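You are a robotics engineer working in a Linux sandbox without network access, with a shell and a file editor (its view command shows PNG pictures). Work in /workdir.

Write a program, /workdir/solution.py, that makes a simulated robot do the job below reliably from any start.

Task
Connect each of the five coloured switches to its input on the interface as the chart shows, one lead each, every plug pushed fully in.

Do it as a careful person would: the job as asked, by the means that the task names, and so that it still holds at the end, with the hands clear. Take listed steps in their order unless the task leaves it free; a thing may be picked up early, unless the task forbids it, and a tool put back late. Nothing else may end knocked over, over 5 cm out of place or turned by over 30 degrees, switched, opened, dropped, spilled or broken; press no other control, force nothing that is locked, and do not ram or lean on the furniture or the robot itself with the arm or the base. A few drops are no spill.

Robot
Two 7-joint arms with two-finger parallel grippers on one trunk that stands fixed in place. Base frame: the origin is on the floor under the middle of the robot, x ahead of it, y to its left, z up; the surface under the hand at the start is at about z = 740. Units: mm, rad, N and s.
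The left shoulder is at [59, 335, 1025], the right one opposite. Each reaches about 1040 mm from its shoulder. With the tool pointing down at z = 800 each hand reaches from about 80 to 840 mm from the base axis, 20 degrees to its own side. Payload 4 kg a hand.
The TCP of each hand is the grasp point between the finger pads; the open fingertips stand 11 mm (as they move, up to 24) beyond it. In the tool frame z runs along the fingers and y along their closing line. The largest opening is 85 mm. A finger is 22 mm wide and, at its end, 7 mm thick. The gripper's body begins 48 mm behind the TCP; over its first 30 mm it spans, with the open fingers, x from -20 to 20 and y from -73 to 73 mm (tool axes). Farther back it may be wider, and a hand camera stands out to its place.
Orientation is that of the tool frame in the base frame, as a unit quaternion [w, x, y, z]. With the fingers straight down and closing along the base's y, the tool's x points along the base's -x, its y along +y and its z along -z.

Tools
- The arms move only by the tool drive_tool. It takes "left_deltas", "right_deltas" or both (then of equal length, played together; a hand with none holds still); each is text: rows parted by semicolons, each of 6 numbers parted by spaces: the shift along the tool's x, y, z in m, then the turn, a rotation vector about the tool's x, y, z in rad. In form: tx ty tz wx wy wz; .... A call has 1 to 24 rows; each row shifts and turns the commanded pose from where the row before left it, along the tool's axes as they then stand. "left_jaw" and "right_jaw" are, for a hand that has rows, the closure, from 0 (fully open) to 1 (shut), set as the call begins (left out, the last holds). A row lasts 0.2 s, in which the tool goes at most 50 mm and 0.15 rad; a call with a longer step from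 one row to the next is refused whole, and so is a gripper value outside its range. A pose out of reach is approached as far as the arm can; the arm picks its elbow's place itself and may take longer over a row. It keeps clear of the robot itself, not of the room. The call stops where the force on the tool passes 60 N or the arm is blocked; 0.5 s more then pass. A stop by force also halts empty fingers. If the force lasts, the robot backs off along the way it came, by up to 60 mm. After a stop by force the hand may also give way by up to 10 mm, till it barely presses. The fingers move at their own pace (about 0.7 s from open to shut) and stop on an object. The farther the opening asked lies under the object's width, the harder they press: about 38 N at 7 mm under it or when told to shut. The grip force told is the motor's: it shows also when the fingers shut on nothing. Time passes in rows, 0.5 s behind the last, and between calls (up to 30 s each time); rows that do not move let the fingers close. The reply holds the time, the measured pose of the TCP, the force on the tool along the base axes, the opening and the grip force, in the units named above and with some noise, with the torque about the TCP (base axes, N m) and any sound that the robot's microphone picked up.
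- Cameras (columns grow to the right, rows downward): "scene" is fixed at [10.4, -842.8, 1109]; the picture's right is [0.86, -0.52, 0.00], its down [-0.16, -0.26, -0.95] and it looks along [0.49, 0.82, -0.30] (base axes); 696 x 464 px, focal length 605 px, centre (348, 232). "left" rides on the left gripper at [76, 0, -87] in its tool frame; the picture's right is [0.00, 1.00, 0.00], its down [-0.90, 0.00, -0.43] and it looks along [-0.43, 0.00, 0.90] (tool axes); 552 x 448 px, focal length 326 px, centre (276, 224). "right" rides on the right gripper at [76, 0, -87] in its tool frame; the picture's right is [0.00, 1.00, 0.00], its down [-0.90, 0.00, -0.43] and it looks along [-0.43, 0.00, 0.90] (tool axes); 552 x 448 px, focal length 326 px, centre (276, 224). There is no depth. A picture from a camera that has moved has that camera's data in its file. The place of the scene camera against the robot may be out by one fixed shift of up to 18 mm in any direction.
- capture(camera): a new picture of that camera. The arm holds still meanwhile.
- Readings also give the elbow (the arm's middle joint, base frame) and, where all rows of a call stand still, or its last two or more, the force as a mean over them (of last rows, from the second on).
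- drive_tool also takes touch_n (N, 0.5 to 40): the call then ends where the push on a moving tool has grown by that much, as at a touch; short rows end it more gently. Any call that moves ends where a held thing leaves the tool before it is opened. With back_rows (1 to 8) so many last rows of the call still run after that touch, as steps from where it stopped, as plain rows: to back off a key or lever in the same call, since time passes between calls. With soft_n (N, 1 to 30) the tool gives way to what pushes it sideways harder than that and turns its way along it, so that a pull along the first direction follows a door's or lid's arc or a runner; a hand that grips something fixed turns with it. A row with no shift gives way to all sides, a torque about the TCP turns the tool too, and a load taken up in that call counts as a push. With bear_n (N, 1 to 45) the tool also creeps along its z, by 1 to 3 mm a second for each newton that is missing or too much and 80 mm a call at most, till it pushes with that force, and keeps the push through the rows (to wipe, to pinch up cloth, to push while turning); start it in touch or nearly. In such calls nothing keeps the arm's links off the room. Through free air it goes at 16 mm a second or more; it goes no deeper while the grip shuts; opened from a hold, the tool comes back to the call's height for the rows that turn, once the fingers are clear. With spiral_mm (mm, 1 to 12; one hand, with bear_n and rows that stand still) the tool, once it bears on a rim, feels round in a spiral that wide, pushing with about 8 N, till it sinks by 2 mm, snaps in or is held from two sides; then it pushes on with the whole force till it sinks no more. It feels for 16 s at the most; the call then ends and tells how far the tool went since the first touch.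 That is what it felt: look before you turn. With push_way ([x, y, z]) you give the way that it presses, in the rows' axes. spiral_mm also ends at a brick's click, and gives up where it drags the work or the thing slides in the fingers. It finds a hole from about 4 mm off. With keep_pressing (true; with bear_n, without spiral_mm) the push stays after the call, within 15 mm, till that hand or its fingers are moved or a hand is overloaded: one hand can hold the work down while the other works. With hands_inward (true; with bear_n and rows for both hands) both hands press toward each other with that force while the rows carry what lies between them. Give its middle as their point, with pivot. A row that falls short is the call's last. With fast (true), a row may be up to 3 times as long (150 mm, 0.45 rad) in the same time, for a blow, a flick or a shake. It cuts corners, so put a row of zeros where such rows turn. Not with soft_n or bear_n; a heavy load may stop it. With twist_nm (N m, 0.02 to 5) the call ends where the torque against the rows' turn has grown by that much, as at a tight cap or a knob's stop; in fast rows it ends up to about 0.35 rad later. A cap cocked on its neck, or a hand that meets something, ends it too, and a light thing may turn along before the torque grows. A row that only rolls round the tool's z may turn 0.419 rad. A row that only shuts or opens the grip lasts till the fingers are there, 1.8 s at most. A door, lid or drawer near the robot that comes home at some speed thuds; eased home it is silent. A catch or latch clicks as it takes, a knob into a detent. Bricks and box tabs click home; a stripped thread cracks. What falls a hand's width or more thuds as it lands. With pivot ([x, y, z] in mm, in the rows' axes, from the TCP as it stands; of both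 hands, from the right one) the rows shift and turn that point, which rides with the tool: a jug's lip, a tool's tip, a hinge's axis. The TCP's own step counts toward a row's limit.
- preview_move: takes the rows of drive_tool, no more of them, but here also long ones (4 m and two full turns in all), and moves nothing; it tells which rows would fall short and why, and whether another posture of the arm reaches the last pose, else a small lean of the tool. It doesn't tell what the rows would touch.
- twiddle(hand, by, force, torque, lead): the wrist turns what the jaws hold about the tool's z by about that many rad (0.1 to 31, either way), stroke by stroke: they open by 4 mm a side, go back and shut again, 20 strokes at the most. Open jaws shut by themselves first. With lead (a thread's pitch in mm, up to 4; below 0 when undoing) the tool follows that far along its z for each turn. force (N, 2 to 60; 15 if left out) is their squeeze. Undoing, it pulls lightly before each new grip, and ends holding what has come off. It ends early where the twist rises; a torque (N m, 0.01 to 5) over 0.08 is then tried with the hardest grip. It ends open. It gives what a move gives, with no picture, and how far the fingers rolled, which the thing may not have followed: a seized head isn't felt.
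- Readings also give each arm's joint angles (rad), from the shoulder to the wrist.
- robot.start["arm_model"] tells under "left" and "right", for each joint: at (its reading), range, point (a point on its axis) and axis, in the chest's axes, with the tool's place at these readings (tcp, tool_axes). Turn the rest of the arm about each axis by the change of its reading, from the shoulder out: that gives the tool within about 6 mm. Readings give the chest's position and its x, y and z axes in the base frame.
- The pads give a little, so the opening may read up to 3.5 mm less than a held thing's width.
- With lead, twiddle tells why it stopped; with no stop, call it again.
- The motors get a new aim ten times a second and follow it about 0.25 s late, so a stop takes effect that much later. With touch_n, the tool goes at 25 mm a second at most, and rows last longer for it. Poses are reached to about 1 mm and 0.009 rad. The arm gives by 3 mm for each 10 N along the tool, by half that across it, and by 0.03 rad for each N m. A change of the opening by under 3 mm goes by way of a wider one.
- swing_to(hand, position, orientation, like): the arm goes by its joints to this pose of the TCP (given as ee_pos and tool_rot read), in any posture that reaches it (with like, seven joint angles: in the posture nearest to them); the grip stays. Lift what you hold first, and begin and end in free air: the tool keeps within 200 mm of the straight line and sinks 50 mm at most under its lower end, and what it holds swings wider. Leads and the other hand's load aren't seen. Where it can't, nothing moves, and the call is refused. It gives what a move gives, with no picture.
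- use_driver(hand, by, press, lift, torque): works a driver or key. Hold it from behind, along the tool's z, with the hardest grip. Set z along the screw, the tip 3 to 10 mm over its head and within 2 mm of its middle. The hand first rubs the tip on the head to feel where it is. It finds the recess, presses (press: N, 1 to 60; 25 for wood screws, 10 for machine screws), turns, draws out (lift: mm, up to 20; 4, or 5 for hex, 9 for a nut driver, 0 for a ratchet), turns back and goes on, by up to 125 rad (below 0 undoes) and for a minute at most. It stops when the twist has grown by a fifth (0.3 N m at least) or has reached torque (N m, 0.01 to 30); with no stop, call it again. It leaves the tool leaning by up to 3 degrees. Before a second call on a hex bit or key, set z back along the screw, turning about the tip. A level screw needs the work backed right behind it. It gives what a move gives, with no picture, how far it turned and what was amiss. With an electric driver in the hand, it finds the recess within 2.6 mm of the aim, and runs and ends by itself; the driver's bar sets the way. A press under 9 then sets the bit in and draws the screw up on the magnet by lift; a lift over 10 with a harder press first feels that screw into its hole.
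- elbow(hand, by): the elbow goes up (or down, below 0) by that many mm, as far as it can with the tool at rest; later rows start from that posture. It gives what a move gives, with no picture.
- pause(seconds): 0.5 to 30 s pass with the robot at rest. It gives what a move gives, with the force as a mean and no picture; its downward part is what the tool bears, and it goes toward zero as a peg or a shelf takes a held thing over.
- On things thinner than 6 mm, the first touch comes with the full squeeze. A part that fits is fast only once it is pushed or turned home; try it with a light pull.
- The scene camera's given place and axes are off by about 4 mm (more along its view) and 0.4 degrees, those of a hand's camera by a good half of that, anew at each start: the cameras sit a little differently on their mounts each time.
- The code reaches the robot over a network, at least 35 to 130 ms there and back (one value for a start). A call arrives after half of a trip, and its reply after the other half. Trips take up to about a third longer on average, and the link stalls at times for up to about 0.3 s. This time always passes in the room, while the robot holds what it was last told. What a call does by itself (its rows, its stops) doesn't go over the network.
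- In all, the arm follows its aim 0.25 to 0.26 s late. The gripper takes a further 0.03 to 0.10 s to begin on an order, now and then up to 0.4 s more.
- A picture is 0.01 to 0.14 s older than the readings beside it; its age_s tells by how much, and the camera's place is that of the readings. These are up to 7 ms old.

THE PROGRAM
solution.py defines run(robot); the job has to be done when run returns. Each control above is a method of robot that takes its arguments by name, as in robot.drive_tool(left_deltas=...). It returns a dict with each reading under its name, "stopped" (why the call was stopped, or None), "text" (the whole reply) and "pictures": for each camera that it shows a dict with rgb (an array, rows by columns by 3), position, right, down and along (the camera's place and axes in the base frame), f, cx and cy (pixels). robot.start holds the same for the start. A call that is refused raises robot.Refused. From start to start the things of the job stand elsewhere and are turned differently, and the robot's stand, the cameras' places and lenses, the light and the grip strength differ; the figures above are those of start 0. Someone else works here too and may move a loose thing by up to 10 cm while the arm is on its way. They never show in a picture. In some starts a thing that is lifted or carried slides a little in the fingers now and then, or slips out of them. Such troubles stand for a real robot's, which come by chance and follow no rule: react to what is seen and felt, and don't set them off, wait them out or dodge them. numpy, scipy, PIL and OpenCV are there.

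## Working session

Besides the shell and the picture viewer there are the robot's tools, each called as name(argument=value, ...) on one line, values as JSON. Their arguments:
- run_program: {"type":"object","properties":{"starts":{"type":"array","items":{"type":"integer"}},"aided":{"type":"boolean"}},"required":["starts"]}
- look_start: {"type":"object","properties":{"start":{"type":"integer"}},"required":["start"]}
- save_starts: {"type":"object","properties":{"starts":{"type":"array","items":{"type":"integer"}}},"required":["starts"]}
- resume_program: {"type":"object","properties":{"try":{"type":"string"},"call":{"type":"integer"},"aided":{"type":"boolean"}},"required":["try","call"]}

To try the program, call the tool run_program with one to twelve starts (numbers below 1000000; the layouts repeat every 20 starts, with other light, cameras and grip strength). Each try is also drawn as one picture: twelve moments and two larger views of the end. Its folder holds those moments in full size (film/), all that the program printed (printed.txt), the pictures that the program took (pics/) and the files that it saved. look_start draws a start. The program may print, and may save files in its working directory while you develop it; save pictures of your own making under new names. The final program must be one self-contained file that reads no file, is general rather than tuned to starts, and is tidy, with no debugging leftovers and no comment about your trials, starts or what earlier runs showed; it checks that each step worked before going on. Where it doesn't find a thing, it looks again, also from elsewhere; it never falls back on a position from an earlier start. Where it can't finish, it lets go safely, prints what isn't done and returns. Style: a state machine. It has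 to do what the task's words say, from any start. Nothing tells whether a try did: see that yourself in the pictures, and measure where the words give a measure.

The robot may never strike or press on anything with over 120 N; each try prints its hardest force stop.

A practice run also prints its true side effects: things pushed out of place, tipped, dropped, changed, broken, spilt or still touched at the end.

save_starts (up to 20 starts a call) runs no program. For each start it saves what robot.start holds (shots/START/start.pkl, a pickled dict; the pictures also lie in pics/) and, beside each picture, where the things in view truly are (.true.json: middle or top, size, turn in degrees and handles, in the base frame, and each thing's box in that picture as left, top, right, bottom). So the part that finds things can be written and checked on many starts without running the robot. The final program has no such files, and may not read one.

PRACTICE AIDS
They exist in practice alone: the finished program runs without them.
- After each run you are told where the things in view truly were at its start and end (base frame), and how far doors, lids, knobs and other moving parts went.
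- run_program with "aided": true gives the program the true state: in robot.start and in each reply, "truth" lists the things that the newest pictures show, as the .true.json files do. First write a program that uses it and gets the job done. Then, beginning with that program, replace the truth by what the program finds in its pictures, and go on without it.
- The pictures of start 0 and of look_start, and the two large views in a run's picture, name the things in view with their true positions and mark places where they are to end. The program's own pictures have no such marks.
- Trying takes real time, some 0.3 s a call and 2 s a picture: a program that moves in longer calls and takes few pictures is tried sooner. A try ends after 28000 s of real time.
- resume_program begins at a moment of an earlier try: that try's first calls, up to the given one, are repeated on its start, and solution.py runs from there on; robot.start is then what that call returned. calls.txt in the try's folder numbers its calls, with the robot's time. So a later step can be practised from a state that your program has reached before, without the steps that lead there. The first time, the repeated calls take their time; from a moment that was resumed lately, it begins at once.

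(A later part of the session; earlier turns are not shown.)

```bash
cd /workdir && cat src/c_view.py src/d_sockets.py src/e_plugs.py
```

```text
# ---------------------------------------------------------------- pictures

class View:
    """A picture of a hand camera, with the camera's pose corrected by its mount error."""

    FINGERS_FROM_ROW = 250

    def __init__(self, picture, hand):
        self.hand = hand
        self.rgb = np.asarray(picture["rgb"], np.float32)
        self.grey = self.rgb.mean(2)
        self.focal, self.centre = picture["f"], np.array([picture["cx"], picture["cy"]]) - 0.5
        self.told_eye = np.array(picture["position"], float)
        axes = np.column_stack([picture[k] for k in ("right", "down", "along")])
        self.told_axes = Rotation.from_matrix(axes).as_matrix()

    def camera(self, error=None):
        error = self.hand.mount_error if error is None else error
        return (self.told_eye + self.told_axes @ error[:3],
                self.told_axes @ Rotation.from_rotvec(np.radians(error[3:])).as_matrix())

    @property
    def eye(self):
        return self.camera()[0]

    def project(self, points, error=None):
        eye, axes = self.camera(error)
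        local = (points - eye) @ axes
        return self.centre + self.focal * local[..., :2] / np.maximum(local[..., 2:], 1e-3)

    def ray(self, pixel):
        return unit(self.camera()[1] @ [*(np.asarray(pixel) - self.centre), self.focal])

    def shows(self, points, margin=3):
        u, v = np.moveaxis(self.project(points), -1, 0)
        return ((u > margin) & (u < self.grey.shape[1] - margin)
                & (v > margin) & (v < self.FINGERS_FROM_ROW))

    def sample(self, points, image=None):
        """Grey values (or those of another image of this view) where these points appear."""
        image = self.grey if image is None else image
        pixels = self.project(points).astype(np.float32).reshape(-1, 2)
        count = len(pixels)
        pixels = np.pad(pixels, ((0, -count % 1024), (0, 0))).reshape(-1, 1024, 2)
        values = cv2.remap(image, pixels, None, cv2.INTER_LINEAR, borderMode=cv2.BORDER_REPLICATE)
        return values.reshape(-1, *image.shape[2:])[:count].reshape(points.shape[:-1] + image.shape[2:])

    def level_grid(self, z, step=1.0):
        """A grid of points at height z that covers the free part of the picture."""
        right, low = self.grey.shape[1], self.FINGERS_FROM_ROW
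        rays = np.array([self.ray(p) for p in ((0, 0), (right, 0), (0, low), (right, low))])
        corners = self.eye + rays * ((z - self.eye[2]) / np.minimum(rays[:, 2], -0.5))[:, None]
        xs, ys = (np.arange(corners[:, k].min(), corners[:, k].max(), step) for k in (0, 1))
        return np.stack([*np.meshgrid(xs, ys, indexing="ij"), np.full((len(xs), len(ys)), z)], -1)


def disc(radius, inner=-1.0):
    """A filter kernel that averages over a disc or a ring."""
    span = np.arange(-int(radius), int(radius) + 1)
    reach = np.hypot(*np.meshgrid(span, span))
    mask = ((reach <= radius) & (reach > inner)).astype(np.float32)
    return mask / mask.sum()


def spread(radius, inner=-1.0):
    return (disc(radius, inner) > 0).astype(np.uint8)


def peaks(score, least, radius):
    """Grid indices of the local maxima above a level, the highest first."""
    found = np.argwhere((score >= cv2.dilate(score, spread(radius))) & (score > least))
    return [tuple(index) for index in found[np.argsort(-score[tuple(found.T)])]]


def colour_name(rgb):
    """The name of a colour, given relative to white."""
    hue, saturation, _ = cv2.cvtColor(np.float32([[rgb]]), cv2.COLOR_RGB2HSV)[0, 0]
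    if saturation < 0.25:
        return "white"
    return min(HUES, key=lambda name: abs(wrap(hue - HUES[name])))


def white_of(view):
    """The colour of white things in this view."""
    pixels = view.rgb[:view.FINGERS_FROM_ROW].reshape(-1, 3)
    least = pixels.min(1)
    return np.median(pixels[least >= np.percentile(least, 85)], 0)


def even_row(points, spacing, tolerance):
    """The five evenly spaced places in a line that most of the points agree with."""
    best, best_score = None, 0.0
    for a, b in itertools.combinations(points, 2):
        if spacing[0] < np.linalg.norm(b - a) / 4 < spacing[1]:
            row = np.linspace(a, b, 5)
            misses = np.linalg.norm(row[:, None] - np.array(points), axis=2).min(1)
            score = np.maximum(1 - (misses / tolerance) ** 2, 0).sum()
            if (misses < tolerance).sum() >= 4 and score > best_score:
                best, best_score = row, score
    return best


# ---------------------------------------------------------------- sockets and chart

def find_rings(view):
    """Middles of the coloured rings round the switches' sockets."""
    grid = view.level_grid(BANK_TOP)
    value = view.rgb.max(2)
    flat = np.log(view.sample(grid, value) + 8)
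    around = cv2.filter2D(flat, -1, disc(RING_RADIUS + 8, RING_RADIUS + 3))
    score = cv2.filter2D(flat, -1, disc(RING_RADIUS - 2, 4)) - around
    score[~view.shows(grid, 18) | (around > np.log(0.6 * white_of(view).max()))] = 0
    spokes = direction(np.arange(0, 360, 7.5))
    radii = np.arange(RING_RADIUS - 5, RING_RADIUS + 5, 0.25)
    found = []
    for index in peaks(score, 0.25, 12)[:12]:
        points = grid[index] + spokes[:, None] * radii[:, None]
        profile = view.sample(points, value)
        drop = profile[:, :-6] - profile[:, 6:]
        weight = np.maximum(drop - 0.5 * drop.max(1, keepdims=True), 1e-6)
        rim = spokes[:, :2] * ((weight * radii[3:-3]).sum(1) / weight.sum(1))[:, None]
        fit = least_squares(lambda c: np.linalg.norm(rim - c[:2], axis=1) - c[2],
                            [0, 0, RING_RADIUS], loss="cauchy", f_scale=0.3)
        if (np.mean(np.abs(fit.fun) < 0.7) > 0.65 and abs(fit.x[2] - RING_RADIUS) < 2
                and view.shows(points).mean() > 0.9):
            found.append(grid[index] + [*fit.x[:2], 0])
    return found


def ring_colour(view, ring):
    points = ring + 0.6 * RING_RADIUS * direction(np.arange(0, 360, 15))
    return colour_name(np.median(view.sample(points, view.rgb), 0) / white_of(view))


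def find_dots(view):
    """Middles of small dark holes in a clean, bright surface at the interface's height."""
    grid = view.level_grid(INTERFACE_TOP, 0.5)
    flat = view.sample(grid)
    around = cv2.erode(flat, spread(13, 9))
    score = 1 - cv2.filter2D(flat, -1, disc(3)) / (around + 1)
    score[~view.shows(grid, 10) | (around < 0.5 * white_of(view).mean())] = 0
    found = []
    for i, j in peaks(score, 0.12, 8)[:20]:
        patch = np.s_[max(i - 8, 0):i + 9, max(j - 8, 0):j + 9]
        weight = np.maximum(around[i, j] - flat[patch], 0)[..., None]
        found.append((grid[patch] * weight).sum((0, 1)) / weight.sum())
    return found


def survey_sockets(views):
    """Both rows of sockets, found together with the mount errors of the hand cameras.

    Returns the switches' sockets by colour and the interface's by number.
    """
    rings = [(view, p) for view in views for p in find_rings(view)]
    bank = even_row([p for _, p in rings], (60, 120), 9)
    if bank is None:
        raise Trouble("the switches' sockets were not found")
    dots = [(view, p) for view in views for p in find_dots(view)
            if np.linalg.norm(bank - p, axis=1).min() > 30]
    inputs = even_row([p for _, p in dots], (28, 55), 8)
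    if inputs is None:
        raise Trouble("the interface's sockets were not found")
    rough = np.vstack([bank, inputs])
    seen = [(view, np.linalg.norm(rough - p, axis=1).argmin(), view.project(p))
            for view, p in rings + dots if np.linalg.norm(rough - p, axis=1).min() < 14]
    hands = list({view.hand.name: view.hand for view in views}.values())

    def rows(x):
        return np.vstack([np.linspace(r[[0, 1, 4]], r[[2, 3, 4]], 5) for r in x[:10].reshape(2, 5)])

    def misfit(x):
        places, errors = rows(x), x[10:].reshape(-1, 6)
        return np.concatenate([(view.project(places[k], errors[hands.index(view.hand)]) - pixel) / 0.3
                               for view, k, pixel in seen] + [(errors / MOUNT_SPREAD).ravel()])

    x = np.concatenate([(*row[0, :2], *row[4]) for row in (bank, inputs)] + [np.zeros(6 * len(hands))])
    x = least_squares(misfit, x, loss="soft_l1").x
    fit = least_squares(misfit, x, loss="cauchy", f_scale=2.0)
    if np.median(np.abs(fit.fun)) > 2:
        raise Trouble("the views of the sockets do not agree")
    for hand, error in zip(hands, fit.x[10:].reshape(-1, 6)):
        hand.mount_error = error
    bank, inputs = rows(fit.x).reshape(2, 5, 3)

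    votes = [[ring_colour(view, bank[k]) for view, at, _ in seen if at == k] or [None] for k in range(5)]
    colours = [max(names, key=names.count) for names in votes]
    if set(colours) != set(COLOURS):
        raise Trouble("the switches' colours were not made out")

    # The inputs count from the left, read with the label's dark title strip at the top.
    strip = np.linspace(inputs[0], inputs[4], 40)
    top = 20 * unit(np.cross(UP, inputs[4] - inputs[0]))
    if sum(np.median(v.sample(strip + top)) - np.median(v.sample(strip - top))
           for v in views if v.shows(strip + top).all() and v.shows(strip - top).all()) > 0:
        inputs = inputs[::-1]
    return dict(zip(colours, bank)), dict(enumerate(inputs, 1))


def distance_from(sockets, size, points):
    """How far these places are from the box that has this row of sockets."""
    before, behind, half = size
    row = np.array(sorted(sockets.values(), key=lambda socket: socket[1]))
    left = unit(row[4] - row[0])
    ahead, aside = (points - row[2]) @ np.cross(left, UP), (points - row[2]) @ left
    return np.hypot(ahead - np.clip(ahead, -before, behind), aside - np.clip(aside, -half, half))


def find_discs(view, hue):
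    """Middles and areas of the round patches of one hue."""
    hsv = cv2.cvtColor(view.rgb / white_of(view), cv2.COLOR_RGB2HSV)
    mask = (np.abs(wrap(hsv[..., 0] - hue)) < 24) & (hsv[..., 1] > 0.4) & (hsv[..., 2] > 0.2)
    mask = cv2.morphologyEx(mask.astype(np.uint8), cv2.MORPH_OPEN, spread(3))
    _, _, stats, middles = cv2.connectedComponentsWithStats(mask)
    return [(*middle, area) for (_, _, wide, high, area), middle in zip(stats[1:], middles[1:])
            if 120 < area < 3000 and area > 0.6 * wide * high and 0.5 < wide / high < 2]


def outline_strength(view, middle, area):
    """How clearly a thin, dark, round line of about that area runs near that pixel."""
    paper = cv2.morphologyEx(view.grey, cv2.MORPH_CLOSE, spread(3))
    ink = cv2.dilate(1 - view.grey / (paper + 1), spread(1))
    shifts, sizes = np.arange(-6, 7), np.sqrt(area / np.pi) * np.arange(0.85, 1.35, 0.08)
    rings = np.array(list(itertools.product(shifts, shifts, sizes, sizes)))[:, None]
    pixels = middle + rings[..., :2] + rings[..., 2:] * direction(np.arange(0, 360, 15))[:, :2]
    along = cv2.remap(ink, pixels.astype(np.float32), None, cv2.INTER_LINEAR)
    return np.percentile(along, 15, axis=1).max()


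def read_chart(view):
    """The input for each colour. The chart has a row with a disc for each, input 1 at the top."""
    for four in itertools.product(*(find_discs(view, hue) for hue in HUES.values())):
        names, discs = zip(*sorted(zip(HUES, four), key=lambda d: -view.ray(d[1][:2])[2]))
        discs, choices = np.array(discs), []
        if discs[:, 2].max() > 2.5 * discs[:, 2].min():
            continue
        for white in range(5):
            rows = np.delete(np.arange(5), white)
            column = np.vander(np.arange(5), 3) @ np.polyfit(rows, discs, 2)
            steps = np.diff(column[:, :2], axis=0)
            size = np.linalg.norm(steps.mean(0))
            if (np.abs(steps - steps.mean(0)).max() < 0.25 * size
                    and np.abs(column[rows, :2] - discs[:, :2]).max() < 0.1 * size):
                choices.append((outline_strength(view, column[white, :2], discs[:, 2].mean()), white))
        if choices and max(choices)[0] > 0.12:
            white = max(choices)[1]
            return {name: k for k, name in enumerate((*names[:white], "white", *names[white:]), 1)}
    return None


# ---------------------------------------------------------------- plugs

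def outline_contrast(view, faces, axes, blur, length):
    """How much darker the picture is just inside than just outside a plug's outline.

    One row for each plug, one column for each stretch of the outline. With less than the
    barrel's whole `length` in sight, its sides, its face and the pin count.
    """
    sight = unit(view.eye - faces)
    across = unit(np.cross(axes, sight))
    facing = np.sign((sight * axes).sum(1, keepdims=True))
    frames = np.stack([axes, across, facing * np.cross(axes, across)], 1)
    steps, stretches = np.linspace(0, 1, 8), []
    for hand in (1, -1):
        stretches.append([((-1 - t * (length - 2), hand * BARREL_RADIUS, 0), (0, hand, 0)) for t in steps])

    def rim(along, angles, outward):
        return [((along, BARREL_RADIUS * np.sin(a), outward * BARREL_RADIUS * np.cos(a)), (outward, 0, 0))
                for a in np.radians([*angles, *np.negative(angles)])]

    stretches.append(rim(0, (25, 34, 43, 54), 1))
    if length == BARREL_LENGTH:
        stretches.append(rim(-length, (46, 50, 54, 58), -1))
        stretches.append([((-length - RELIEF_LENGTH * t, hand * np.interp(t, (0, 1), RELIEF_RADII), 0),
                           (0, hand, 0)) for t in (0.3, 0.5, 0.7, 0.9) for hand in (1, -1)])
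    else:
        stretches.append([((PIN_LENGTH * t, hand * PIN_RADIUS, 0), (0, hand, 0))
                          for t in (0.35, 0.5, 0.65, 0.8) for hand in (1, -1)])
    places, normals = np.moveaxis(np.array(stretches), 2, 0)
    inside, outside = (view.sample(faces[:, None] + (places + step * normals).reshape(-1, 3) @ frames)
                       for step in (-blur, blur))
    contrast = (outside - inside) / (np.maximum(outside, inside) + 20)
    contrast = contrast.reshape(len(faces), -1, 8)
    if length != BARREL_LENGTH:         # the shiny pin may be brighter or darker than its ground
        contrast[:, 3] = 2.5 * np.minimum(np.abs(contrast[:, 3]), 0.25)
    return contrast.mean(2)


def fit_plug(guess, views, across, shifts, tilts, length=BARREL_LENGTH):
    """The plug near a guess whose outline best fits the views, and how distinct it is in each.

    It may shift along its axis, along `across` and square to both, and tilt the last two ways.
    """
    across = unit(across - guess.axis * (across @ guess.axis))
    frame = np.array([guess.axis, across, np.cross(guess.axis, across)])
    spans = np.array([*shifts, *np.radians(tilts)])
    finest = max(np.linalg.norm(view.eye - guess.face) / view.focal for view in views) * 1.2

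    def plugs(x):
        axes = unit(guess.axis + x[:, 3:] @ frame[1:])
        return guess.face + x[:, :3] @ frame + (axes - guess.axis) * length / 2, axes

    best, chance = np.zeros((1, 5)), np.random.default_rng(0)
    for scale in 0.65 ** np.arange(9):
        trials = best + scale * spans * chance.uniform(-1, 1, (400, 5))
        blur = max(finest, 2.5 * scale)
        scores = sum(outline_contrast(view, *plugs(trials), blur, length).sum(1) for view in views)
        scores -= 0.01 * ((trials / (spans + 1e-9)) ** 2).sum(1)
        best = trials[np.argsort(-scores)[:5]].mean(0, keepdims=True)
    faces, axes = plugs(best)
    contrast = [outline_contrast(view, faces, axes, max(1.5, 1.4 * finest), length)[0] for view in views]
    return Plug(faces[0], axes[0]), [(c.mean() + c[:3].min()) / 2 for c in contrast]


def plug_pattern(yaw, step):
    """A plug and the start of its cable as seen from above, and the window in which that counts."""
    span = np.arange(-27, 28) * step
    x, y = np.meshgrid(span, span, indexing="ij")
    ahead = np.cos(np.radians(yaw)) * x + np.sin(np.radians(yaw)) * y - BARREL_LENGTH / 2
    aside = np.abs(np.cos(np.radians(yaw)) * y - np.sin(np.radians(yaw)) * x)
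    behind = [0, 0.01, BARREL_LENGTH, BARREL_LENGTH + 0.01, BARREL_LENGTH + RELIEF_LENGTH, 40]
    radius = np.interp(-ahead, behind, [-1, BARREL_RADIUS, BARREL_RADIUS, *RELIEF_RADII, 1.4])
    shape = cv2.GaussianBlur(np.clip((radius - aside) / step + 0.5, 0, 1), (0, 0), 0.6)
    is_pin = (ahead > 0) & (ahead < PIN_LENGTH + 2) & (aside < 3)
    window = ((ahead > -50) & (ahead < 24) & (aside < np.where(abs(ahead + 13) < 18, 11, 6)) & ~is_pin)
    shape = (shape - shape[window].mean()) / shape[window].std()
    return np.float32(shape * window / window.sum()), np.float32(window / window.sum())


class TableMap:
    """What one view shows of the table top, as if seen from straight above."""

    STEP = 1.5

    def __init__(self, view):
        self.view = view
        self.grid = view.level_grid(TABLE_TOP + BARREL_RADIUS, self.STEP)
        flat = view.sample(self.grid)
        ground = cv2.morphologyEx(flat, cv2.MORPH_CLOSE, spread(8))
        self.brightness = np.where(view.shows(self.grid), ground / white_of(view).mean(), 0)
        self.dark = np.float32(np.where(self.brightness > 0.2, 1 - flat / (ground + 1), 0))

    def at(self, layer, points, beyond=0.0):
        cells = (points[..., :2] - self.grid[0, 0, :2]) / self.STEP
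        return map_coordinates(np.float32(layer), np.moveaxis(cells, -1, 0), order=1, cval=beyond)

    def plugs(self):
        """The plugs that lie in full view."""
        yaws, likeness = np.arange(0, 360, 7.5), []
        for yaw in yaws:
            shape, window = plug_pattern(yaw, self.STEP)
            match, mean, square = (cv2.filter2D(layer, -1, kernel) for layer, kernel in (
                (self.dark, shape), (self.dark, window), (self.dark ** 2, window)))
            likeness.append(match / np.sqrt(np.maximum(square - mean ** 2, 0) + 0.005))
        found = []
        for index in peaks(np.max(likeness, 0), 0.65, 6):
            axis = direction(yaws[np.argmax([layer[index] for layer in likeness])])
            guess = Plug(self.grid[index] + axis * BARREL_LENGTH / 2, axis)
            around = self.at(self.brightness, self.grid[index] + 16 * direction(yaws))
            if around.mean() > 0.35 and self.view.shows(guess.face + np.outer([10, -45], axis), 6).all():
                plug, contrast = fit_plug(guess, [self.view], UP, (3, 0, 2), (0, 8))
                if contrast[0] > LEAST_CONTRAST:
                    found.append(plug)
        return found

    def clearance(self, points):
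        """How far these places are from anything but bare table."""
        bare = np.uint8((self.brightness > 0.45) & (self.dark < 0.17))
        return self.STEP * self.at(cv2.distanceTransform(bare, cv2.DIST_L2, 5), points)

    def clutter(self, plug):
        """How much lies where the fingers would close on a plug."""
        ahead, aside = np.meshgrid(np.arange(-12, 15, 2), [-19, -16, -13, -10, 10, 13, 16, 19])
        points = plug.face + ahead[..., None] * plug.axis + aside[..., None] * np.cross(UP, plug.axis)
        return np.mean(self.at(self.dark, points) > 0.3)

    def was_without(self, plug):
        """Whether this view shows the place of a plug, and no barrel there."""
        points = middle_of(plug) + np.array(list(itertools.product((-9, -4, 0, 4, 9), (-3, 0, 3)))) @ [
            plug.axis, np.cross(UP, plug.axis)]
        return self.at(self.brightness, points).min() > 0.3 and self.at(self.dark, points).mean() < 0.25


def cable_across(view, socket):
    """A cable that passes over a socket or close by, as its normal and its offset that way."""
    offsets = np.arange(4.5, 9.1, 0.5)[:, None, None] * direction(np.arange(0, 360, 6))
    rgb = view.sample(socket + offsets, view.rgb) / white_of(view)
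    value, chroma = rgb.max(-1), np.ptp(rgb, axis=-1)
    shade = chroma if np.median(chroma / value) > 0.25 else value
    cable = offsets[shade < 0.62 * np.percentile(shade, 75)][:, :2]
    if len(cable) < 15:
        return None
    normal = np.linalg.eigh(np.cov(cable.T))[1][:, 0]
    return np.array([*normal, 0]), cable.mean(0) @ normal


def shows_gap(view, socket):
    """Whether the surface shows where the near edge of a seated plug's barrel should hide it."""
    if not view.shows(socket, 20):
        return False
    toward, value = heading(view.eye - socket), view.rgb.max(2)
    under = view.sample(socket + 3.2 * direction(toward + np.arange(-40, 41, 20)), value)
    around = view.sample(socket + 9.5 * direction(toward + np.arange(-100, 101, 10)), value)
    surface = np.percentile(around, 75)
    return surface > 0.3 * white_of(view).max() and np.median(under) > 0.7 * surface


def middle_of(plug):
    return plug.face - plug.axis * BARREL_LENGTH / 2


def to_base(plug, pos, rot):
    return Plug(pos + rot @ plug.face, rot @ plug.axis)


def to_tool(plug, pos, rot):
    """A held plug in the tool's frame; the fingers centre it between them."""
    flat = np.array([1.0, 0.0, 1.0])
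    return Plug(flat * ((plug.face - pos) @ rot), unit(flat * (plug.axis @ rot)))
```

```bash
cd /workdir && cat src/z_dev.py src/z_final.py build.sh tmp/cfg0.py tmp/s3.py tmp/ed.py tmp/vv.py tmp/ld.py; ls runs | tail -20
```

```text
# ======== development harness ========
import pickle, time, os, sys
import glob as _glob
RESUME = None
#CFG
np.set_printoptions(precision=1, suppress=True, linewidth=170)
LOG = open('log.txt', 'w')
def log(*a):
    print(*a, file=LOG, flush=True)

class Spy:
    def __init__(s, robot):
        s.r = robot; s.start = robot.start; s.Refused = robot.Refused; s.n = RESUME[1] if RESUME else 0; s.truth = {}
    def __getattr__(s, name):
        def call(**k):
            out = getattr(s.r, name)(**k); s.n += 1
            if name == 'capture':
                pickle.dump((k['camera'], out['pictures'][k['camera']], out.get('truth')), open(f'v{s.n:04d}.pkl', 'wb'))
                log(f'  [{s.n}] capture', k['camera'])
            elif 'clock' in out:
                h = 'left' if 'left_deltas' in k or k.get('hand') == 'left' else 'right'
                extra = [l for l in out['text'].split('\n') if 'heard' in l or 'since' in l or 'left the' in l]
                if 'spiral_mm' in k:
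                    j = s.job; w, x, y, z = out[h + '_tool_rot']
                    log('  push face-socket', to_base(j.held, np.array(out[h + '_ee_pos']), Rotation.from_quat([x, y, z, w]).as_matrix()).face - j.socket(j.colour, j.end), 'snap' in out['text'], [l[-19:] for l in extra if 'since' in l])
                elif 'bear_n' in k:
                    j = s.job; e = min(itertools.product(COLOURS, ENDS), key=lambda e: np.linalg.norm((j.socket(*e) - out[h + '_ee_pos'])[:2]))
                    log('  press', *e, h, np.array(out[h + '_ee_pos']) - j.socket(*e) - (BARREL_BACK + FINGER_REACH - 0.7 * (out[h + '_finger_gap'] - PRESS_GAP)) * UP, 'g', out[h + '_finger_gap'], 'F', out[h + '_wrist_force'][2])
                log(f'  [{s.n}] t{out["clock"]:.0f} {h[0]}', np.array(out[h + '_ee_pos']), 'F', np.array(out[h + '_wrist_force']),
                    'gap', out[h + '_finger_gap'], round(out[h + '_grasp_force']), 'q', np.array(out[h + '_joint angles']),
                    {a: b for a, b in k.items() if a.endswith('_n')} or '', (out['stopped'] or '')[:110], extra or '')
            return out
        return call

def _state(self):
    d = dict(self.__dict__); d.pop('robot', None); return d
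Job.__getstate__ = Hand.__getstate__ = _state
_fit = fit_plug
def fit_plug(guess, views, across, shifts, tilts, length=BARREL_LENGTH):
    p, c = _fit(guess, views, across, shifts, tilts, length)
    if len(views) > 1 or length != BARREL_LENGTH or shifts[1]:
        log('  fit', p.face, 'yaw', round(heading(p.axis)), 'rise', round(np.degrees(np.arcsin(p.axis[2])), 1), 'moved', p.face - guess.face, 'turned', round(np.degrees(np.arccos(min(1, p.axis @ guess.axis))), 1), 'c', [round(float(x), 2) for x in c])
    return p, c

_ca = cable_across
def cable_across(view, socket):
    w = _ca(view, socket); log('  cable', w); return w

class _U(pickle.Unpickler):
    def find_class(s, m, n):
        return globals()[n] if n in ('Job', 'Hand', 'View', 'TableMap', 'Plug', 'Readings') else super().find_class(m, n)

def run(robot):
    import types
    me = types.ModuleType('devsol'); sys.modules['devsol'] = me
    for c in (Job, Hand, View, TableMap, Plug, Readings):
        c.__module__ = 'devsol'; setattr(me, c.__name__, c)
    spy = Spy(robot); t0 = time.time()
    if RESUME:
        job, first = _U(open(f'/workdir/runs/{RESUME[0]}/s{RESUME[1]:04d}.pkl', 'rb')).load()
        job.robot = spy
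        for k, v in Job(spy).__dict__.items(): job.__dict__.setdefault(k, v)
        for h in job.hands: h.robot = spy
        job.lowest = job.lowest or dict.fromkeys(ENDS, 1.5)
        if len(RESUME) > 2: first = RESUME[2]
    else:
        job, first = Job(spy), 'survey'
    def traced(name):
        f = getattr(job, name)
        def g():
            saved = {k: job.__dict__.pop(k) for k in STATES if k in job.__dict__}
            pickle.dump((job, name), open(f's{spy.n:04d}.pkl', 'wb')); job.__dict__.update(saved)
            log(f'== {name} @{spy.n} real {time.time() - t0:.0f}', job.colour, job.colour and job.end, 'held', job.held and (job.held.face, round(np.degrees(np.arctan2(job.held.axis[0], job.held.axis[2])), 1)), 'spot', job.spot)
            spy.job = job
            if hook(job, name, spy): return None
            try:
                return f()
            except Exception as e:
                log('  !!', repr(e)); raise
        g.__name__ = name
        return g
    for name in STATES:
        if hasattr(job, name): setattr(job, name, traced(name))
    spy.job = job
    exp(job, spy) if 'exp' in globals() else job.run(getattr(job, first))
    job.report()
    print('seated', len(job.seated), 'calls', spy.n, 'real', round(time.time() - t0))

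STATES = 'survey read_plan choose_lead pick lay_out hand_over measure insert find_other_end finish recover feel unplug inspect clear_socket seat put_down give_up'.split()


def run(robot):
    job = Job(robot)
    job.run(job.survey)
    job.report()
#!/bin/bash
# build.sh [tail]: lib.py = all parts; solution.py = all parts (+ tail, with tmp/cfg.py inlined)
cd /workdir; cat $(ls src/[a-y]_*.py | grep -v view0) > lib.py
{ cat lib.py; [ -n "$1" ] && sed -e '/^#CFG/r tmp/cfg.py' src/$1; } > solution.py
python -c "import solution" ; rm -f log.txt
def hook(job,name,spy):
    return False
# s3.py run : compact one line per plug
import sys,re,glob
for d in sorted(glob.glob(f'/workdir/runs/{sys.argv[1]}*')):
    print('##',d[14:],end='')
    for l in open(d+'/log.txt'):
        w=l.split()
        if l.startswith('=='):
            if w[1] in('choose_lead','find_other_end','recover','inspect','feel','unplug','put_down'): print(('\n' if w[1] in('choose_lead','find_other_end','inspect') else ' ')+w[1][:6].upper()+w[2],end='')
            elif w[1]=='pick': print(f' {w[5]}/{w[6][:2]}{w[2]}',end='')
            elif w[1] in('hand_over','insert'): print(f' {w[1][:4]}{w[2]}',end='')
        elif '!!' in l: print(' !!'+l.strip()[11:70],end='')
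        elif w and w[0]=='fit': m=re.search(r'moved \[(.*?)\] turned (\S+) c \[(.*)\]',l); print(f" t{float(m[2]):.0f}c{min(map(float,m[3].split(','))):.2f}".replace('c0','c'),end='')
        elif w and w[0]=='cable' and w[1]!='None': print(' CABLE%.1f'%float(re.search(r'float64\((.*?)\)',l)[1]),end='')
        elif w and w[0]=='push': m=re.search(r'\[(.*?)\] (\w+) .*?(-?[\d.]+)\]\'',l); print(' push[%s]%s%s'%(' '.join(m[1].split()),'' if m[2]=='True' else 'NOSNAP',m[3]) if m else ' push?'+l.strip()[16:],end='')
        elif w and w[0]=='press': m=re.search(r'(-?[\d.]+) *\] g (\S+)',l); print(f' H{m[1]}g{m[2]}',end='')
        elif re.search('heard: (pop|thud)|left the|force on the tool passed|blocked',l): print(' <%s %s>'%(w[0],re.search('heard: [a-z, ]*|left the|force on the tool passed[^(]*|blocked',l)[0]),end='')
    print()
def sub(p,*pairs):
    s=open(p).read()
    for a,b in pairs:
        assert s.count(a)==1,(p,a,s.count(a))
        s=s.replace(a,b)
    open(p,'w').write(s)
def between(p,a,b,new):
    s=open(p).read(); assert s.count(a)==1,(a,s.count(a)); i=s.index(a); j=s.index(b,i+1) if b else len(s)
    open(p,'w').write(s[:i]+new+s[j:])
# vv.py run cols scale n...   montage of captured views
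import sys,pickle,glob,numpy as np,cv2
from PIL import Image
run,cols,sc=sys.argv[1],int(sys.argv[2]),float(sys.argv[3])
ims=[]
for n in sys.argv[4:]:
    r=run
    if ':' in n: r,n=n.split(':')
    f=glob.glob(f'/workdir/runs/{r}*/v{int(n):04d}.pkl')[0]; cam,p,t=pickle.load(open(f,'rb')); im=np.array(p['rgb'],np.uint8)
    im=cv2.resize(im[60:360,60:430],(552,448),interpolation=cv2.INTER_CUBIC) if cam=='scene' else im
    im=np.ascontiguousarray((255*(im/255.)**0.75).astype(np.uint8)); cv2.putText(im,f'{r} {n}',(5,440),0,.6,(255,255,0),2)
    ims.append(cv2.resize(im,None,fx=sc,fy=sc,interpolation=cv2.INTER_AREA if sc<1 else cv2.INTER_CUBIC))
ims+=[ims[0]*0]*(-len(ims)%cols)
Image.fromarray(np.vstack([np.hstack(ims[i:i+cols]) for i in range(0,len(ims),cols)])).save('/workdir/tmp/v.png')
import sys,pickle,glob,numpy as np
sys.path.insert(0,'/workdir')
import lib
np.set_printoptions(precision=1,suppress=True,linewidth=170)
class U(pickle.Unpickler):
    def find_class(s,m,n): return getattr(lib,n) if n in('Job','Hand','View','TableMap','Plug','Readings') else super().find_class(m,n)
def rundir(r): return glob.glob(f'/workdir/runs/{r}*')[0]
def snap(r,n): return U(open(f'{rundir(r)}/s{n:04d}.pkl','rb')).load()[0]
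def view(r,n,job):
    cam,pic,_=pickle.load(open(f'{rundir(r)}/v{n:04d}.pkl','rb'))
    return lib.View(pic,[h for h in job.hands if h.name==cam][0])
008_start8
008_start9
009_start0
010_start0
011_start0
012_start21
013_start39
014_start39
015_start22
015_start37
016_start37
017_start22
018_start22
019_start22
020_start22
021_start22
022_start22
023_start22
024_start44
024_start57
```

```bash
cd /workdir && sed -n 1,200p runs/024_start44/log.txt | cut -c1-220 | sed -n 25,110p
```

```text
== clear_socket @21 real 54 white input held None spot None
  [22] t41 l [361.   39.6 914.4] F [-0.3  0.4  0.5] gap 85.0 0 q [ 0.7  0.3  0.1  1.9 -0.3  0.8  1.1]   
  [23] capture left
  cable None
== pick @23 real 59 white input held None spot None
  [24] t44 l [310.9 166.2 898.5] F [-0.3  0.9 -0.5] gap 25.9 0 q [ 2.   0.4  1.3  2.4 -0.   0.5 -0.1]   
  [25] capture left
  [26] t47 l [376.2 186.1 839.9] F [0.8 0.1 0.7] gap 25.9 0 q [ 1.   0.5  0.8  2.1 -0.5  0.7  0.7]   
  [27] capture left
  fit [375.4 186.5 744.3] yaw 148 rise -0.5 moved [ 0.2  0.4 -1.7] turned 0.6 c [0.63, 0.5]
  [28] t49 l [374.3 186.9 771.2] F [-0.7 -0.3  0.7] gap 25.9 0 q [ 0.8  0.6  0.6  2.2 -0.7  0.5  0.9]   
  [29] t50 l [374.8 186.6 772.7] F [-0.4  0.   0. ] gap 25.9 0 q [ 0.8  0.6  0.6  2.2 -0.7  0.5  0.9]   
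  [30] t51 l [375.1 186.7 763.7] F [-0.3  0.4  0.5] gap 25.9 0 q [ 0.8  0.7  0.5  2.2 -0.8  0.5  0.9] {'touch_n': 3} stopped in row 5 (left hand): the force on the tool changed by as much as was asked; the commanded pose
  [31] t52 l [375.1 186.8 764.8] F [ 0.  -0.4  0.1] gap 25.9 0 q [ 0.8  0.7  0.5  2.2 -0.8  0.5  0.9]   
  [32] t53 l [374.8 187.2 764.7] F [-0.2 -0.6  0.4] gap 12.2 39 q [ 0.8  0.7  0.5  2.2 -0.8  0.5  0.9]   
  [33] t55 l [373.3 185.8 921.6] F [-0.8 -0.7 -0.2] gap 12.2 38 q [ 1.1  0.3  0.9  2.  -0.3  0.9  0.5]   
== lay_out @33 real 80 white input held (array([ 0.9,  0. , 19.1]), np.float64(-89.5)) spot None
  [34] t57 l [ 419.1  187.  1204.9] F [-0.1  0.3 -0.2] gap 12.2 39 q [ 1.1  0.3  1.   1.2 -0.2  1.8  0.4]   
  [35] t60 l [ 439.   421.4 1206.8] F [ 0.3  0.4 -0.9] gap 11.8 39 q [ 0.5  0.3  1.2  1.1 -0.3  1.9  0.5]   
  [36] capture left
  [37] t64 l [ 393.1  284.9 1205.9] F [-0.4 -0.1 -0.4] gap 11.8 39 q [ 0.8  0.1  0.8  1.3 -0.   1.8  1.7]   
  [38] t64 l [ 392.6  284.2 1158. ] F [-0.3  0.6 -0.2] gap 11.8 39 q [ 0.8  0.   0.7  1.5 -0.   1.6  1.6]   
  [39] t67 l [359.   83.2 949.7] F [ 0.5 -1.  -0.5] gap 11.8 39 q [ 1.1  0.3  0.5  1.9 -0.2  1.   1.2]   
== hand_over @39 real 117 white input held (array([ 0.9,  0. , 19.1]), np.float64(-89.5)) spot [383.8 229.7 746. ]
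  [40] t69 l [328.7 104.3 932. ] F [-0.2 -0.4  0. ] gap 11.8 39 q [ 0.2  0.3  0.2  2.4 -1.2  1.   2.5]   
  [41] t71 r [327.8  14.6 995.4] F [0.3 0.9 1.9] gap 34.9 0 q [ 2.5 -0.5  1.7  2.2 -0.2  0.4  1.1]   
  [42] t73 r [329.   64.5 943.8] F [-0.6  0.5 -0.4] gap 34.9 0 q [ 2.8 -0.6  2.   2.2 -0.2  0.1  1.1]   
  [43] t73 r [329.5  63.7 945.7] F [0.4 0.7 0.1] gap 34.9 0 q [ 2.8 -0.6  1.9  2.2 -0.2  0.1  1.1]   
  [44] t74 r [328.8  64.6 946. ] F [0.4 0.1 0.6] gap 11.6 39 q [ 2.8 -0.6  2.   2.2 -0.2  0.1  1.1]   
  [45] t76 l [329.6 103.2 933.4] F [0.8 0.1 0.3] gap 35.2 0 q [ 0.2  0.3  0.2  2.4 -1.2  1.   2.5]   
  [46] t76 l [327.6 139.5 969. ] F [0.3 0.  0.7] gap 35.2 0 q [ 0.1  0.2  0.3  2.3 -1.   1.1  2.4]   
== measure @46 real 142 white input held (array([-0.6,  0. , 37. ]), np.float64(-0.3)) spot [383.8 229.7 746. ]
  [47] t80 r [328.3  63.7 945. ] F [0.6 0.4 0.6] gap 11.6 39 q [ 2.8 -0.7  1.8  2.2  0.6  0.1  1.9]   
  [48] t81 l [327.2 167.1 914.5] F [-0.1 -0.4  0.5] gap 35.2 0 q [-0.1  0.6  0.3  2.3 -1.   1.3  2.6]   
  [49] capture left
  fit [326.4  88.3 920.5] yaw 96 rise -44.8 moved [-2.6 -1.6  1.6] turned 4.6 c [0.48]
  [50] t83 l [334.1 161.6 943.7] F [-0.2  0.  -0.1] gap 35.2 0 q [ 0.3  0.3  0.3  2.2 -0.7  1.1  2.1]   
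  [51] capture left
  fit [326.7  88.2 920.5] yaw 95 rise -44.9 moved [-2.4 -1.7  1.7] turned 4.0 c [0.48, 0.55]
  [52] t84 l [ 448.3  311.2 1020.4] F [-0.1  0.7 -0.2] gap 35.2 0 q [ 0.4  0.2  0.5  1.7 -0.1  1.2  1.7]   
== insert @52 real 174 white input held (array([ 1.6, -0. , 34.6]), np.float64(3.7)) spot [383.8 229.7 746. ]
  [53] t86 r [360.2 -12.1 922.8] F [-0.3  0.   0.5] gap 11.6 38 q [ 3.1 -0.9  1.6  1.9  1.   1.3  1.4]   
  [54] t87 r [360.7 -12.5 922.6] F [ 0.3 -0.8  0.2] gap 11.6 38 q [ 3.1 -0.9  1.6  1.9  1.   1.2  1.5]   
  [55] t88 r [362.2 -13.5 922.6] F [ 0.2  0.  -0.2] gap 11.6 39 q [ 3.1 -0.9  1.6  1.9  1.   1.2  1.4]   
  !! Trouble('the right hand did not get to [363. -20. 920.]')
== recover @55 real 186 white input held (array([ 1.6, -0. , 34.6]), np.float64(3.7)) spot [383.8 229.7 746. ]
  [56] t89 l [ 449.1  309.4 1020.5] F [-0.1  0.1 -0.8] gap 35.2 0 q [ 0.4  0.2  0.5  1.7 -0.1  1.2  1.6]   
  [57] t90 r [362.2 -13.5 922.6] F [-0.3 -0.4 -1.5] gap 11.6 39 q [ 3.1 -0.9  1.6  1.9  1.   1.2  1.4]   
== measure @57 real 193 white input held (array([ 1.6, -0. , 34.6]), np.float64(3.7)) spot [383.8 229.7 746. ]
  [58] t92 r [330.   64.1 945.3] F [-0.5 -0.5 -0.1] gap 11.6 39 q [ 2.8 -1.   1.5  2.2  1.4  0.5  1.2]   
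  [59] t94 l [328.6 165.7 914.6] F [ 1.   0.7 -0.3] gap 35.2 0 q [-0.   0.6  0.3  2.3 -1.   1.3  2.6]   
  [60] capture left
  fit [328.1  89.3 920.1] yaw 100 rise -44.6 moved [-0.2  0.7 -0.7] turned 2.9 c [0.51]
  [61] t96 l [334.  161.7 943.7] F [-0.1 -0.6  0.6] gap 35.2 0 q [ 0.3  0.3  0.3  2.2 -0.8  1.1  2.1]   
  [62] capture left
  fit [328.1  89.1 920.3] yaw 100 rise -44.5 moved [-0.2  0.5 -0.5] turned 3.4 c [0.52, 0.59]
  [63] t97 l [ 450.   308.3 1023.2] F [0.5 1.1 0.2] gap 35.2 0 q [ 0.4  0.2  0.5  1.7 -0.1  1.2  1.6]   
== insert @63 real 223 white input held (array([ 2.1,  0. , 35.1]), np.float64(7.2)) spot [383.8 229.7 746. ]
  [64] t99 r [356.   -9.1 922.3] F [-0.7 -0.1  0.7] gap 11.6 39 q [ 3.1 -0.8  1.6  1.9  1.   1.2  1.4]   
  [65] t100 r [355.9  -9.1 922.2] F [0.4 0.5 0.2] gap 11.6 39 q [ 3.1 -0.8  1.6  1.9  1.   1.2  1.4]   
  [66] t101 r [356.   -9.1 922.2] F [0.3 0.1 0.4] gap 11.6 39 q [ 3.1 -0.8  1.6  1.9  1.   1.2  1.4]   
  !! Trouble('the right hand did not get to [361. -20. 920.]')
== recover @66 real 237 white input held (array([ 2.1,  0. , 35.1]), np.float64(7.2)) spot [383.8 229.7 746. ]
  [67] t102 l [ 448.5  309.4 1020.2] F [0.2 0.3 0.2] gap 35.2 0 q [ 0.4  0.2  0.5  1.7 -0.1  1.2  1.6]   
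  [68] t102 r [355.9  -9.1 922.3] F [-0.1  0.  -0.6] gap 11.6 38 q [ 3.1 -0.8  1.6  1.9  1.   1.2  1.4]   
== measure @68 real 243 white input held (array([ 2.1,  0. , 35.1]), np.float64(7.2)) spot [383.8 229.7 746. ]
  [69] t104 r [331.1  65.6 945.7] F [-0.5 -0.4  0.3] gap 11.6 39 q [ 2.8 -1.   1.5  2.2  1.4  0.5  1.2]   
  [70] t107 l [326.1 165.4 912.2] F [-0.3  0.6  1.2] gap 35.2 0 q [-0.   0.6  0.3  2.3 -1.   1.3  2.6]   
  [71] capture left
  fit [329.6  90.3 921. ] yaw 101 rise -44.5 moved [ 0.6 -0.1  0.1] turned 0.2 c [0.5]
  [72] t108 l [333.3 163.1 943.9] F [0.  0.1 0.1] gap 35.2 0 q [ 0.3  0.3  0.4  2.2 -0.7  1.1  2.1]   
  [73] capture left
  fit [329.5  90.3 921.1] yaw 98 rise -44.7 moved [ 0.5 -0.2  0.2] turned 1.8 c [0.5, 0.6]
  [74] t110 l [ 449.9  312.2 1019.7] F [ 0.5  0.6 -0.8] gap 35.2 0 q [ 0.4  0.2  0.5  1.7 -0.1  1.2  1.7]   
== insert @74 real 272 white input held (array([ 1.8,  0. , 34.8]), np.float64(5.4)) spot [383.8 229.7 746. ]
  [75] t112 r [359.1  -7.7 924.1] F [ 0.6  1.3 -0.1] gap 11.6 39 q [ 3.1 -0.9  1.6  1.9  1.   1.2  1.4]   
  [76] t113 r [360.8  -9.  924.9] F [ 0.5 -0.8  0. ] gap 11.6 39 q [ 3.1 -0.8  1.7  1.9  1.   1.2  1.4]   
  [77] t114 r [361.2  -9.4 924.6] F [-1.2 -0.2 -0.2] gap 11.6 38 q [ 3.1 -0.9  1.6  1.9  1.   1.2  1.4]   
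  !! Trouble('the right hand did not get to [362. -20. 920.]')
== recover @77 real 284 white input held (array([ 1.8,  0. , 34.8]), np.float64(5.4)) spot [383.8 229.7 746. ]
  [78] t114 l [ 448.8  310.  1019.6] F [ 0.1 -0.7 -0.6] gap 35.2 0 q [ 0.4  0.2  0.5  1.7 -0.1  1.2  1.7]   
  [79] t115 r [361.2  -9.5 924.4] F [ 0.   0.1 -0.2] gap 11.6 39 q [ 3.1 -0.9  1.6  1.9  1.   1.2  1.4]   
== put_down @79 real 290 white input held (array([ 1.8,  0. , 34.8]), np.float64(5.4)) spot [383.8 229.7 746. ]
  [80] t117 r [ 360.1  -11.7 1074.3] F [ 1.  -0.4 -0.7] gap 11.6 39 q [ 3.1 -0.7  1.6  1.5  0.7  1.6  1.7]   
  [81] t118 r [ 359.9  -13.5 1097. ] F [ 0.2  0.7 -0.2] gap 11.6 38 q [ 3.1 -0.6  1.6  1.4  0.6  1.6  1.8]   
  [82] t119 r [ 361.5  -12.8 1103. ] F [-0.6 -0.7  0.2] gap 11.6 39 q [ 3.1 -0.6  1.6  1.4  0.6  1.6  1.8]   
```

```bash
cd /workdir && python tmp/s3.py 024; python tmp/vv.py 024_start57 3 1 309 311 320 322 407 409
```

```text
## 024_start44
CHOOSE@19 white/in@23 t1c.50 hand@39 t5c.48 t4c.48 inse@52 !!'the right hand did not get to [363. -20. 920.]') RECOVE@55 t3c.51 t3c.52 inse@63 !!'the right hand did not get to [361. -20. 920.]') RECOVE@66 t0c.50 t2c.50 inse@74 !!'the right hand did not get to [362. -20. 920.]') RECOVE@77 PUT_DO@79 !!'the right hand did not get to [ 361.  -10. 1205.]') RECOVE@82 PUT_DO@84 !!'the right hand did not get to [ 334. -224.  919.]') RECOVE@87 PUT_DO@89 !!'the right hand did not get to [ 334. -224.  919.]') RECOVE@92 PUT_DO@94 !!'the right hand did not get to [ 334. -224.  919.]') RECOVE@97 PUT_DO@99 !!'the right hand did not get to [ 334. -224.  919.]') RECOVE@102 PUT_DO@104 !!'the right hand did not get to [ 334. -224.  919.]') RECOVE@107 PUT_DO@109 !!'the right hand did not get to [ 334. -224.  919.]') RECOVE@112 PUT_DO@114 !!'the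 right hand did not get to [ 334. -224.  919.]') PUT_DO@117 !!'the right hand did not get to [ 334. -224.  919.]') !!'the right hand did not get to [ 334. -224.  919.]')
## 024_start57
CHOOSE@19 white/in@23 t0c.49 hand@38 t0c.73 inse@48 push[1. 0.3 -0.]-5.5 H0.6g7.7
FIND_O@61 white/sw@65 t2c.52 hand@74 t2c.74 inse@85 push[-0.2 0.1 0.3]-5.8 H0.8g7.4
CHOOSE@98 blue/in@102 t1c.50 hand@119 t2c.73 inse@129 push[1.2 -0.1 0.1]-5.9 H0.7g7.7
FIND_O@141 blue/sw@145 t2c.49 hand@154 t1c.74 inse@164 push[0.5 -0.3 0.2]-5.9 H0.9g7.6
CHOOSE@177 green/in@181 t0c.49 hand@197 t1c.72 inse@208 push[1. 0.1 0.]-5.9 H0.7g7.7
FIND_O@220 green/sw@224 t2c.45 hand@233 t2c.74 inse@244 push[0.8 -0.1 0.6]-5.7 H0.9g7.7
CHOOSE@257 yellow/in@265 t1c.41 hand@280 t0c.66 inse@291 push[0.1 0. -0.1]-5.5 H0.7g7.7
FIND_O@303 yellow/sw@307 t2c.19 !!'the plug is no longer where it was') RECOVE@311
FIND_O@314 yellow/sw@318 t3c.22 !!'the plug is no longer where it was') RECOVE@322
FIND_O@325 yellow/sw@329 t2c.23 !!'the plug is no longer where it was') RECOVE@333
FIND_O@336 !!'the loose end of the yellow lead cannot be picked up') RECOVE@342 UNPLUG@344 <[350] heard: pop> PUT_DO@350
CHOOSE@360 yellow/in@364 t1c.46 hand@379 t6c.66 inse@389 push[0.2 -0.1 -0.3]-5.9 H0.4g7.4
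FIND_O@401 yellow/sw@405 t5c.21 !!'the plug is no longer where it was') RECOVE@409
FIND_O@412 yellow/sw@416 t4c.23 !!'the plug is no longer where it was') RECOVE@420
FIND_O@423 yellow/sw@427 t3c.18 !!'the plug is no longer where it was') RECOVE@431
FIND_O@434 !!'the loose end of the yellow lead cannot be picked up') RECOVE@440 UNPLUG@442 <[448] heard: pop> PUT_DO@448 <[457] heard: thud>
CHOOSE@458 CABLE-7.7 yellow/in@470 t3c.50 hand@485 t0c.70 inse@496 push[-0.5 0.1 2.]-5.8 H0.8g7.6
FIND_O@508 yellow/sw@512 t4c.38 hand@521 <[522] left the> !!'the right hand did not get to [ 379. -244.  932.]') RECOVE@522
FIND_O@526 !!'the loose end of the yellow lead cannot be picked up') RECOVE@532 UNPLUG@534 <[541] left the> !!'the right hand did not get to [ 414. -160.  849.]') RECOVE@541 <[543] heard: pop> PUT_DO@543 !!r("unsupported operand type(s) for -: 'NoneType' and 'float
```

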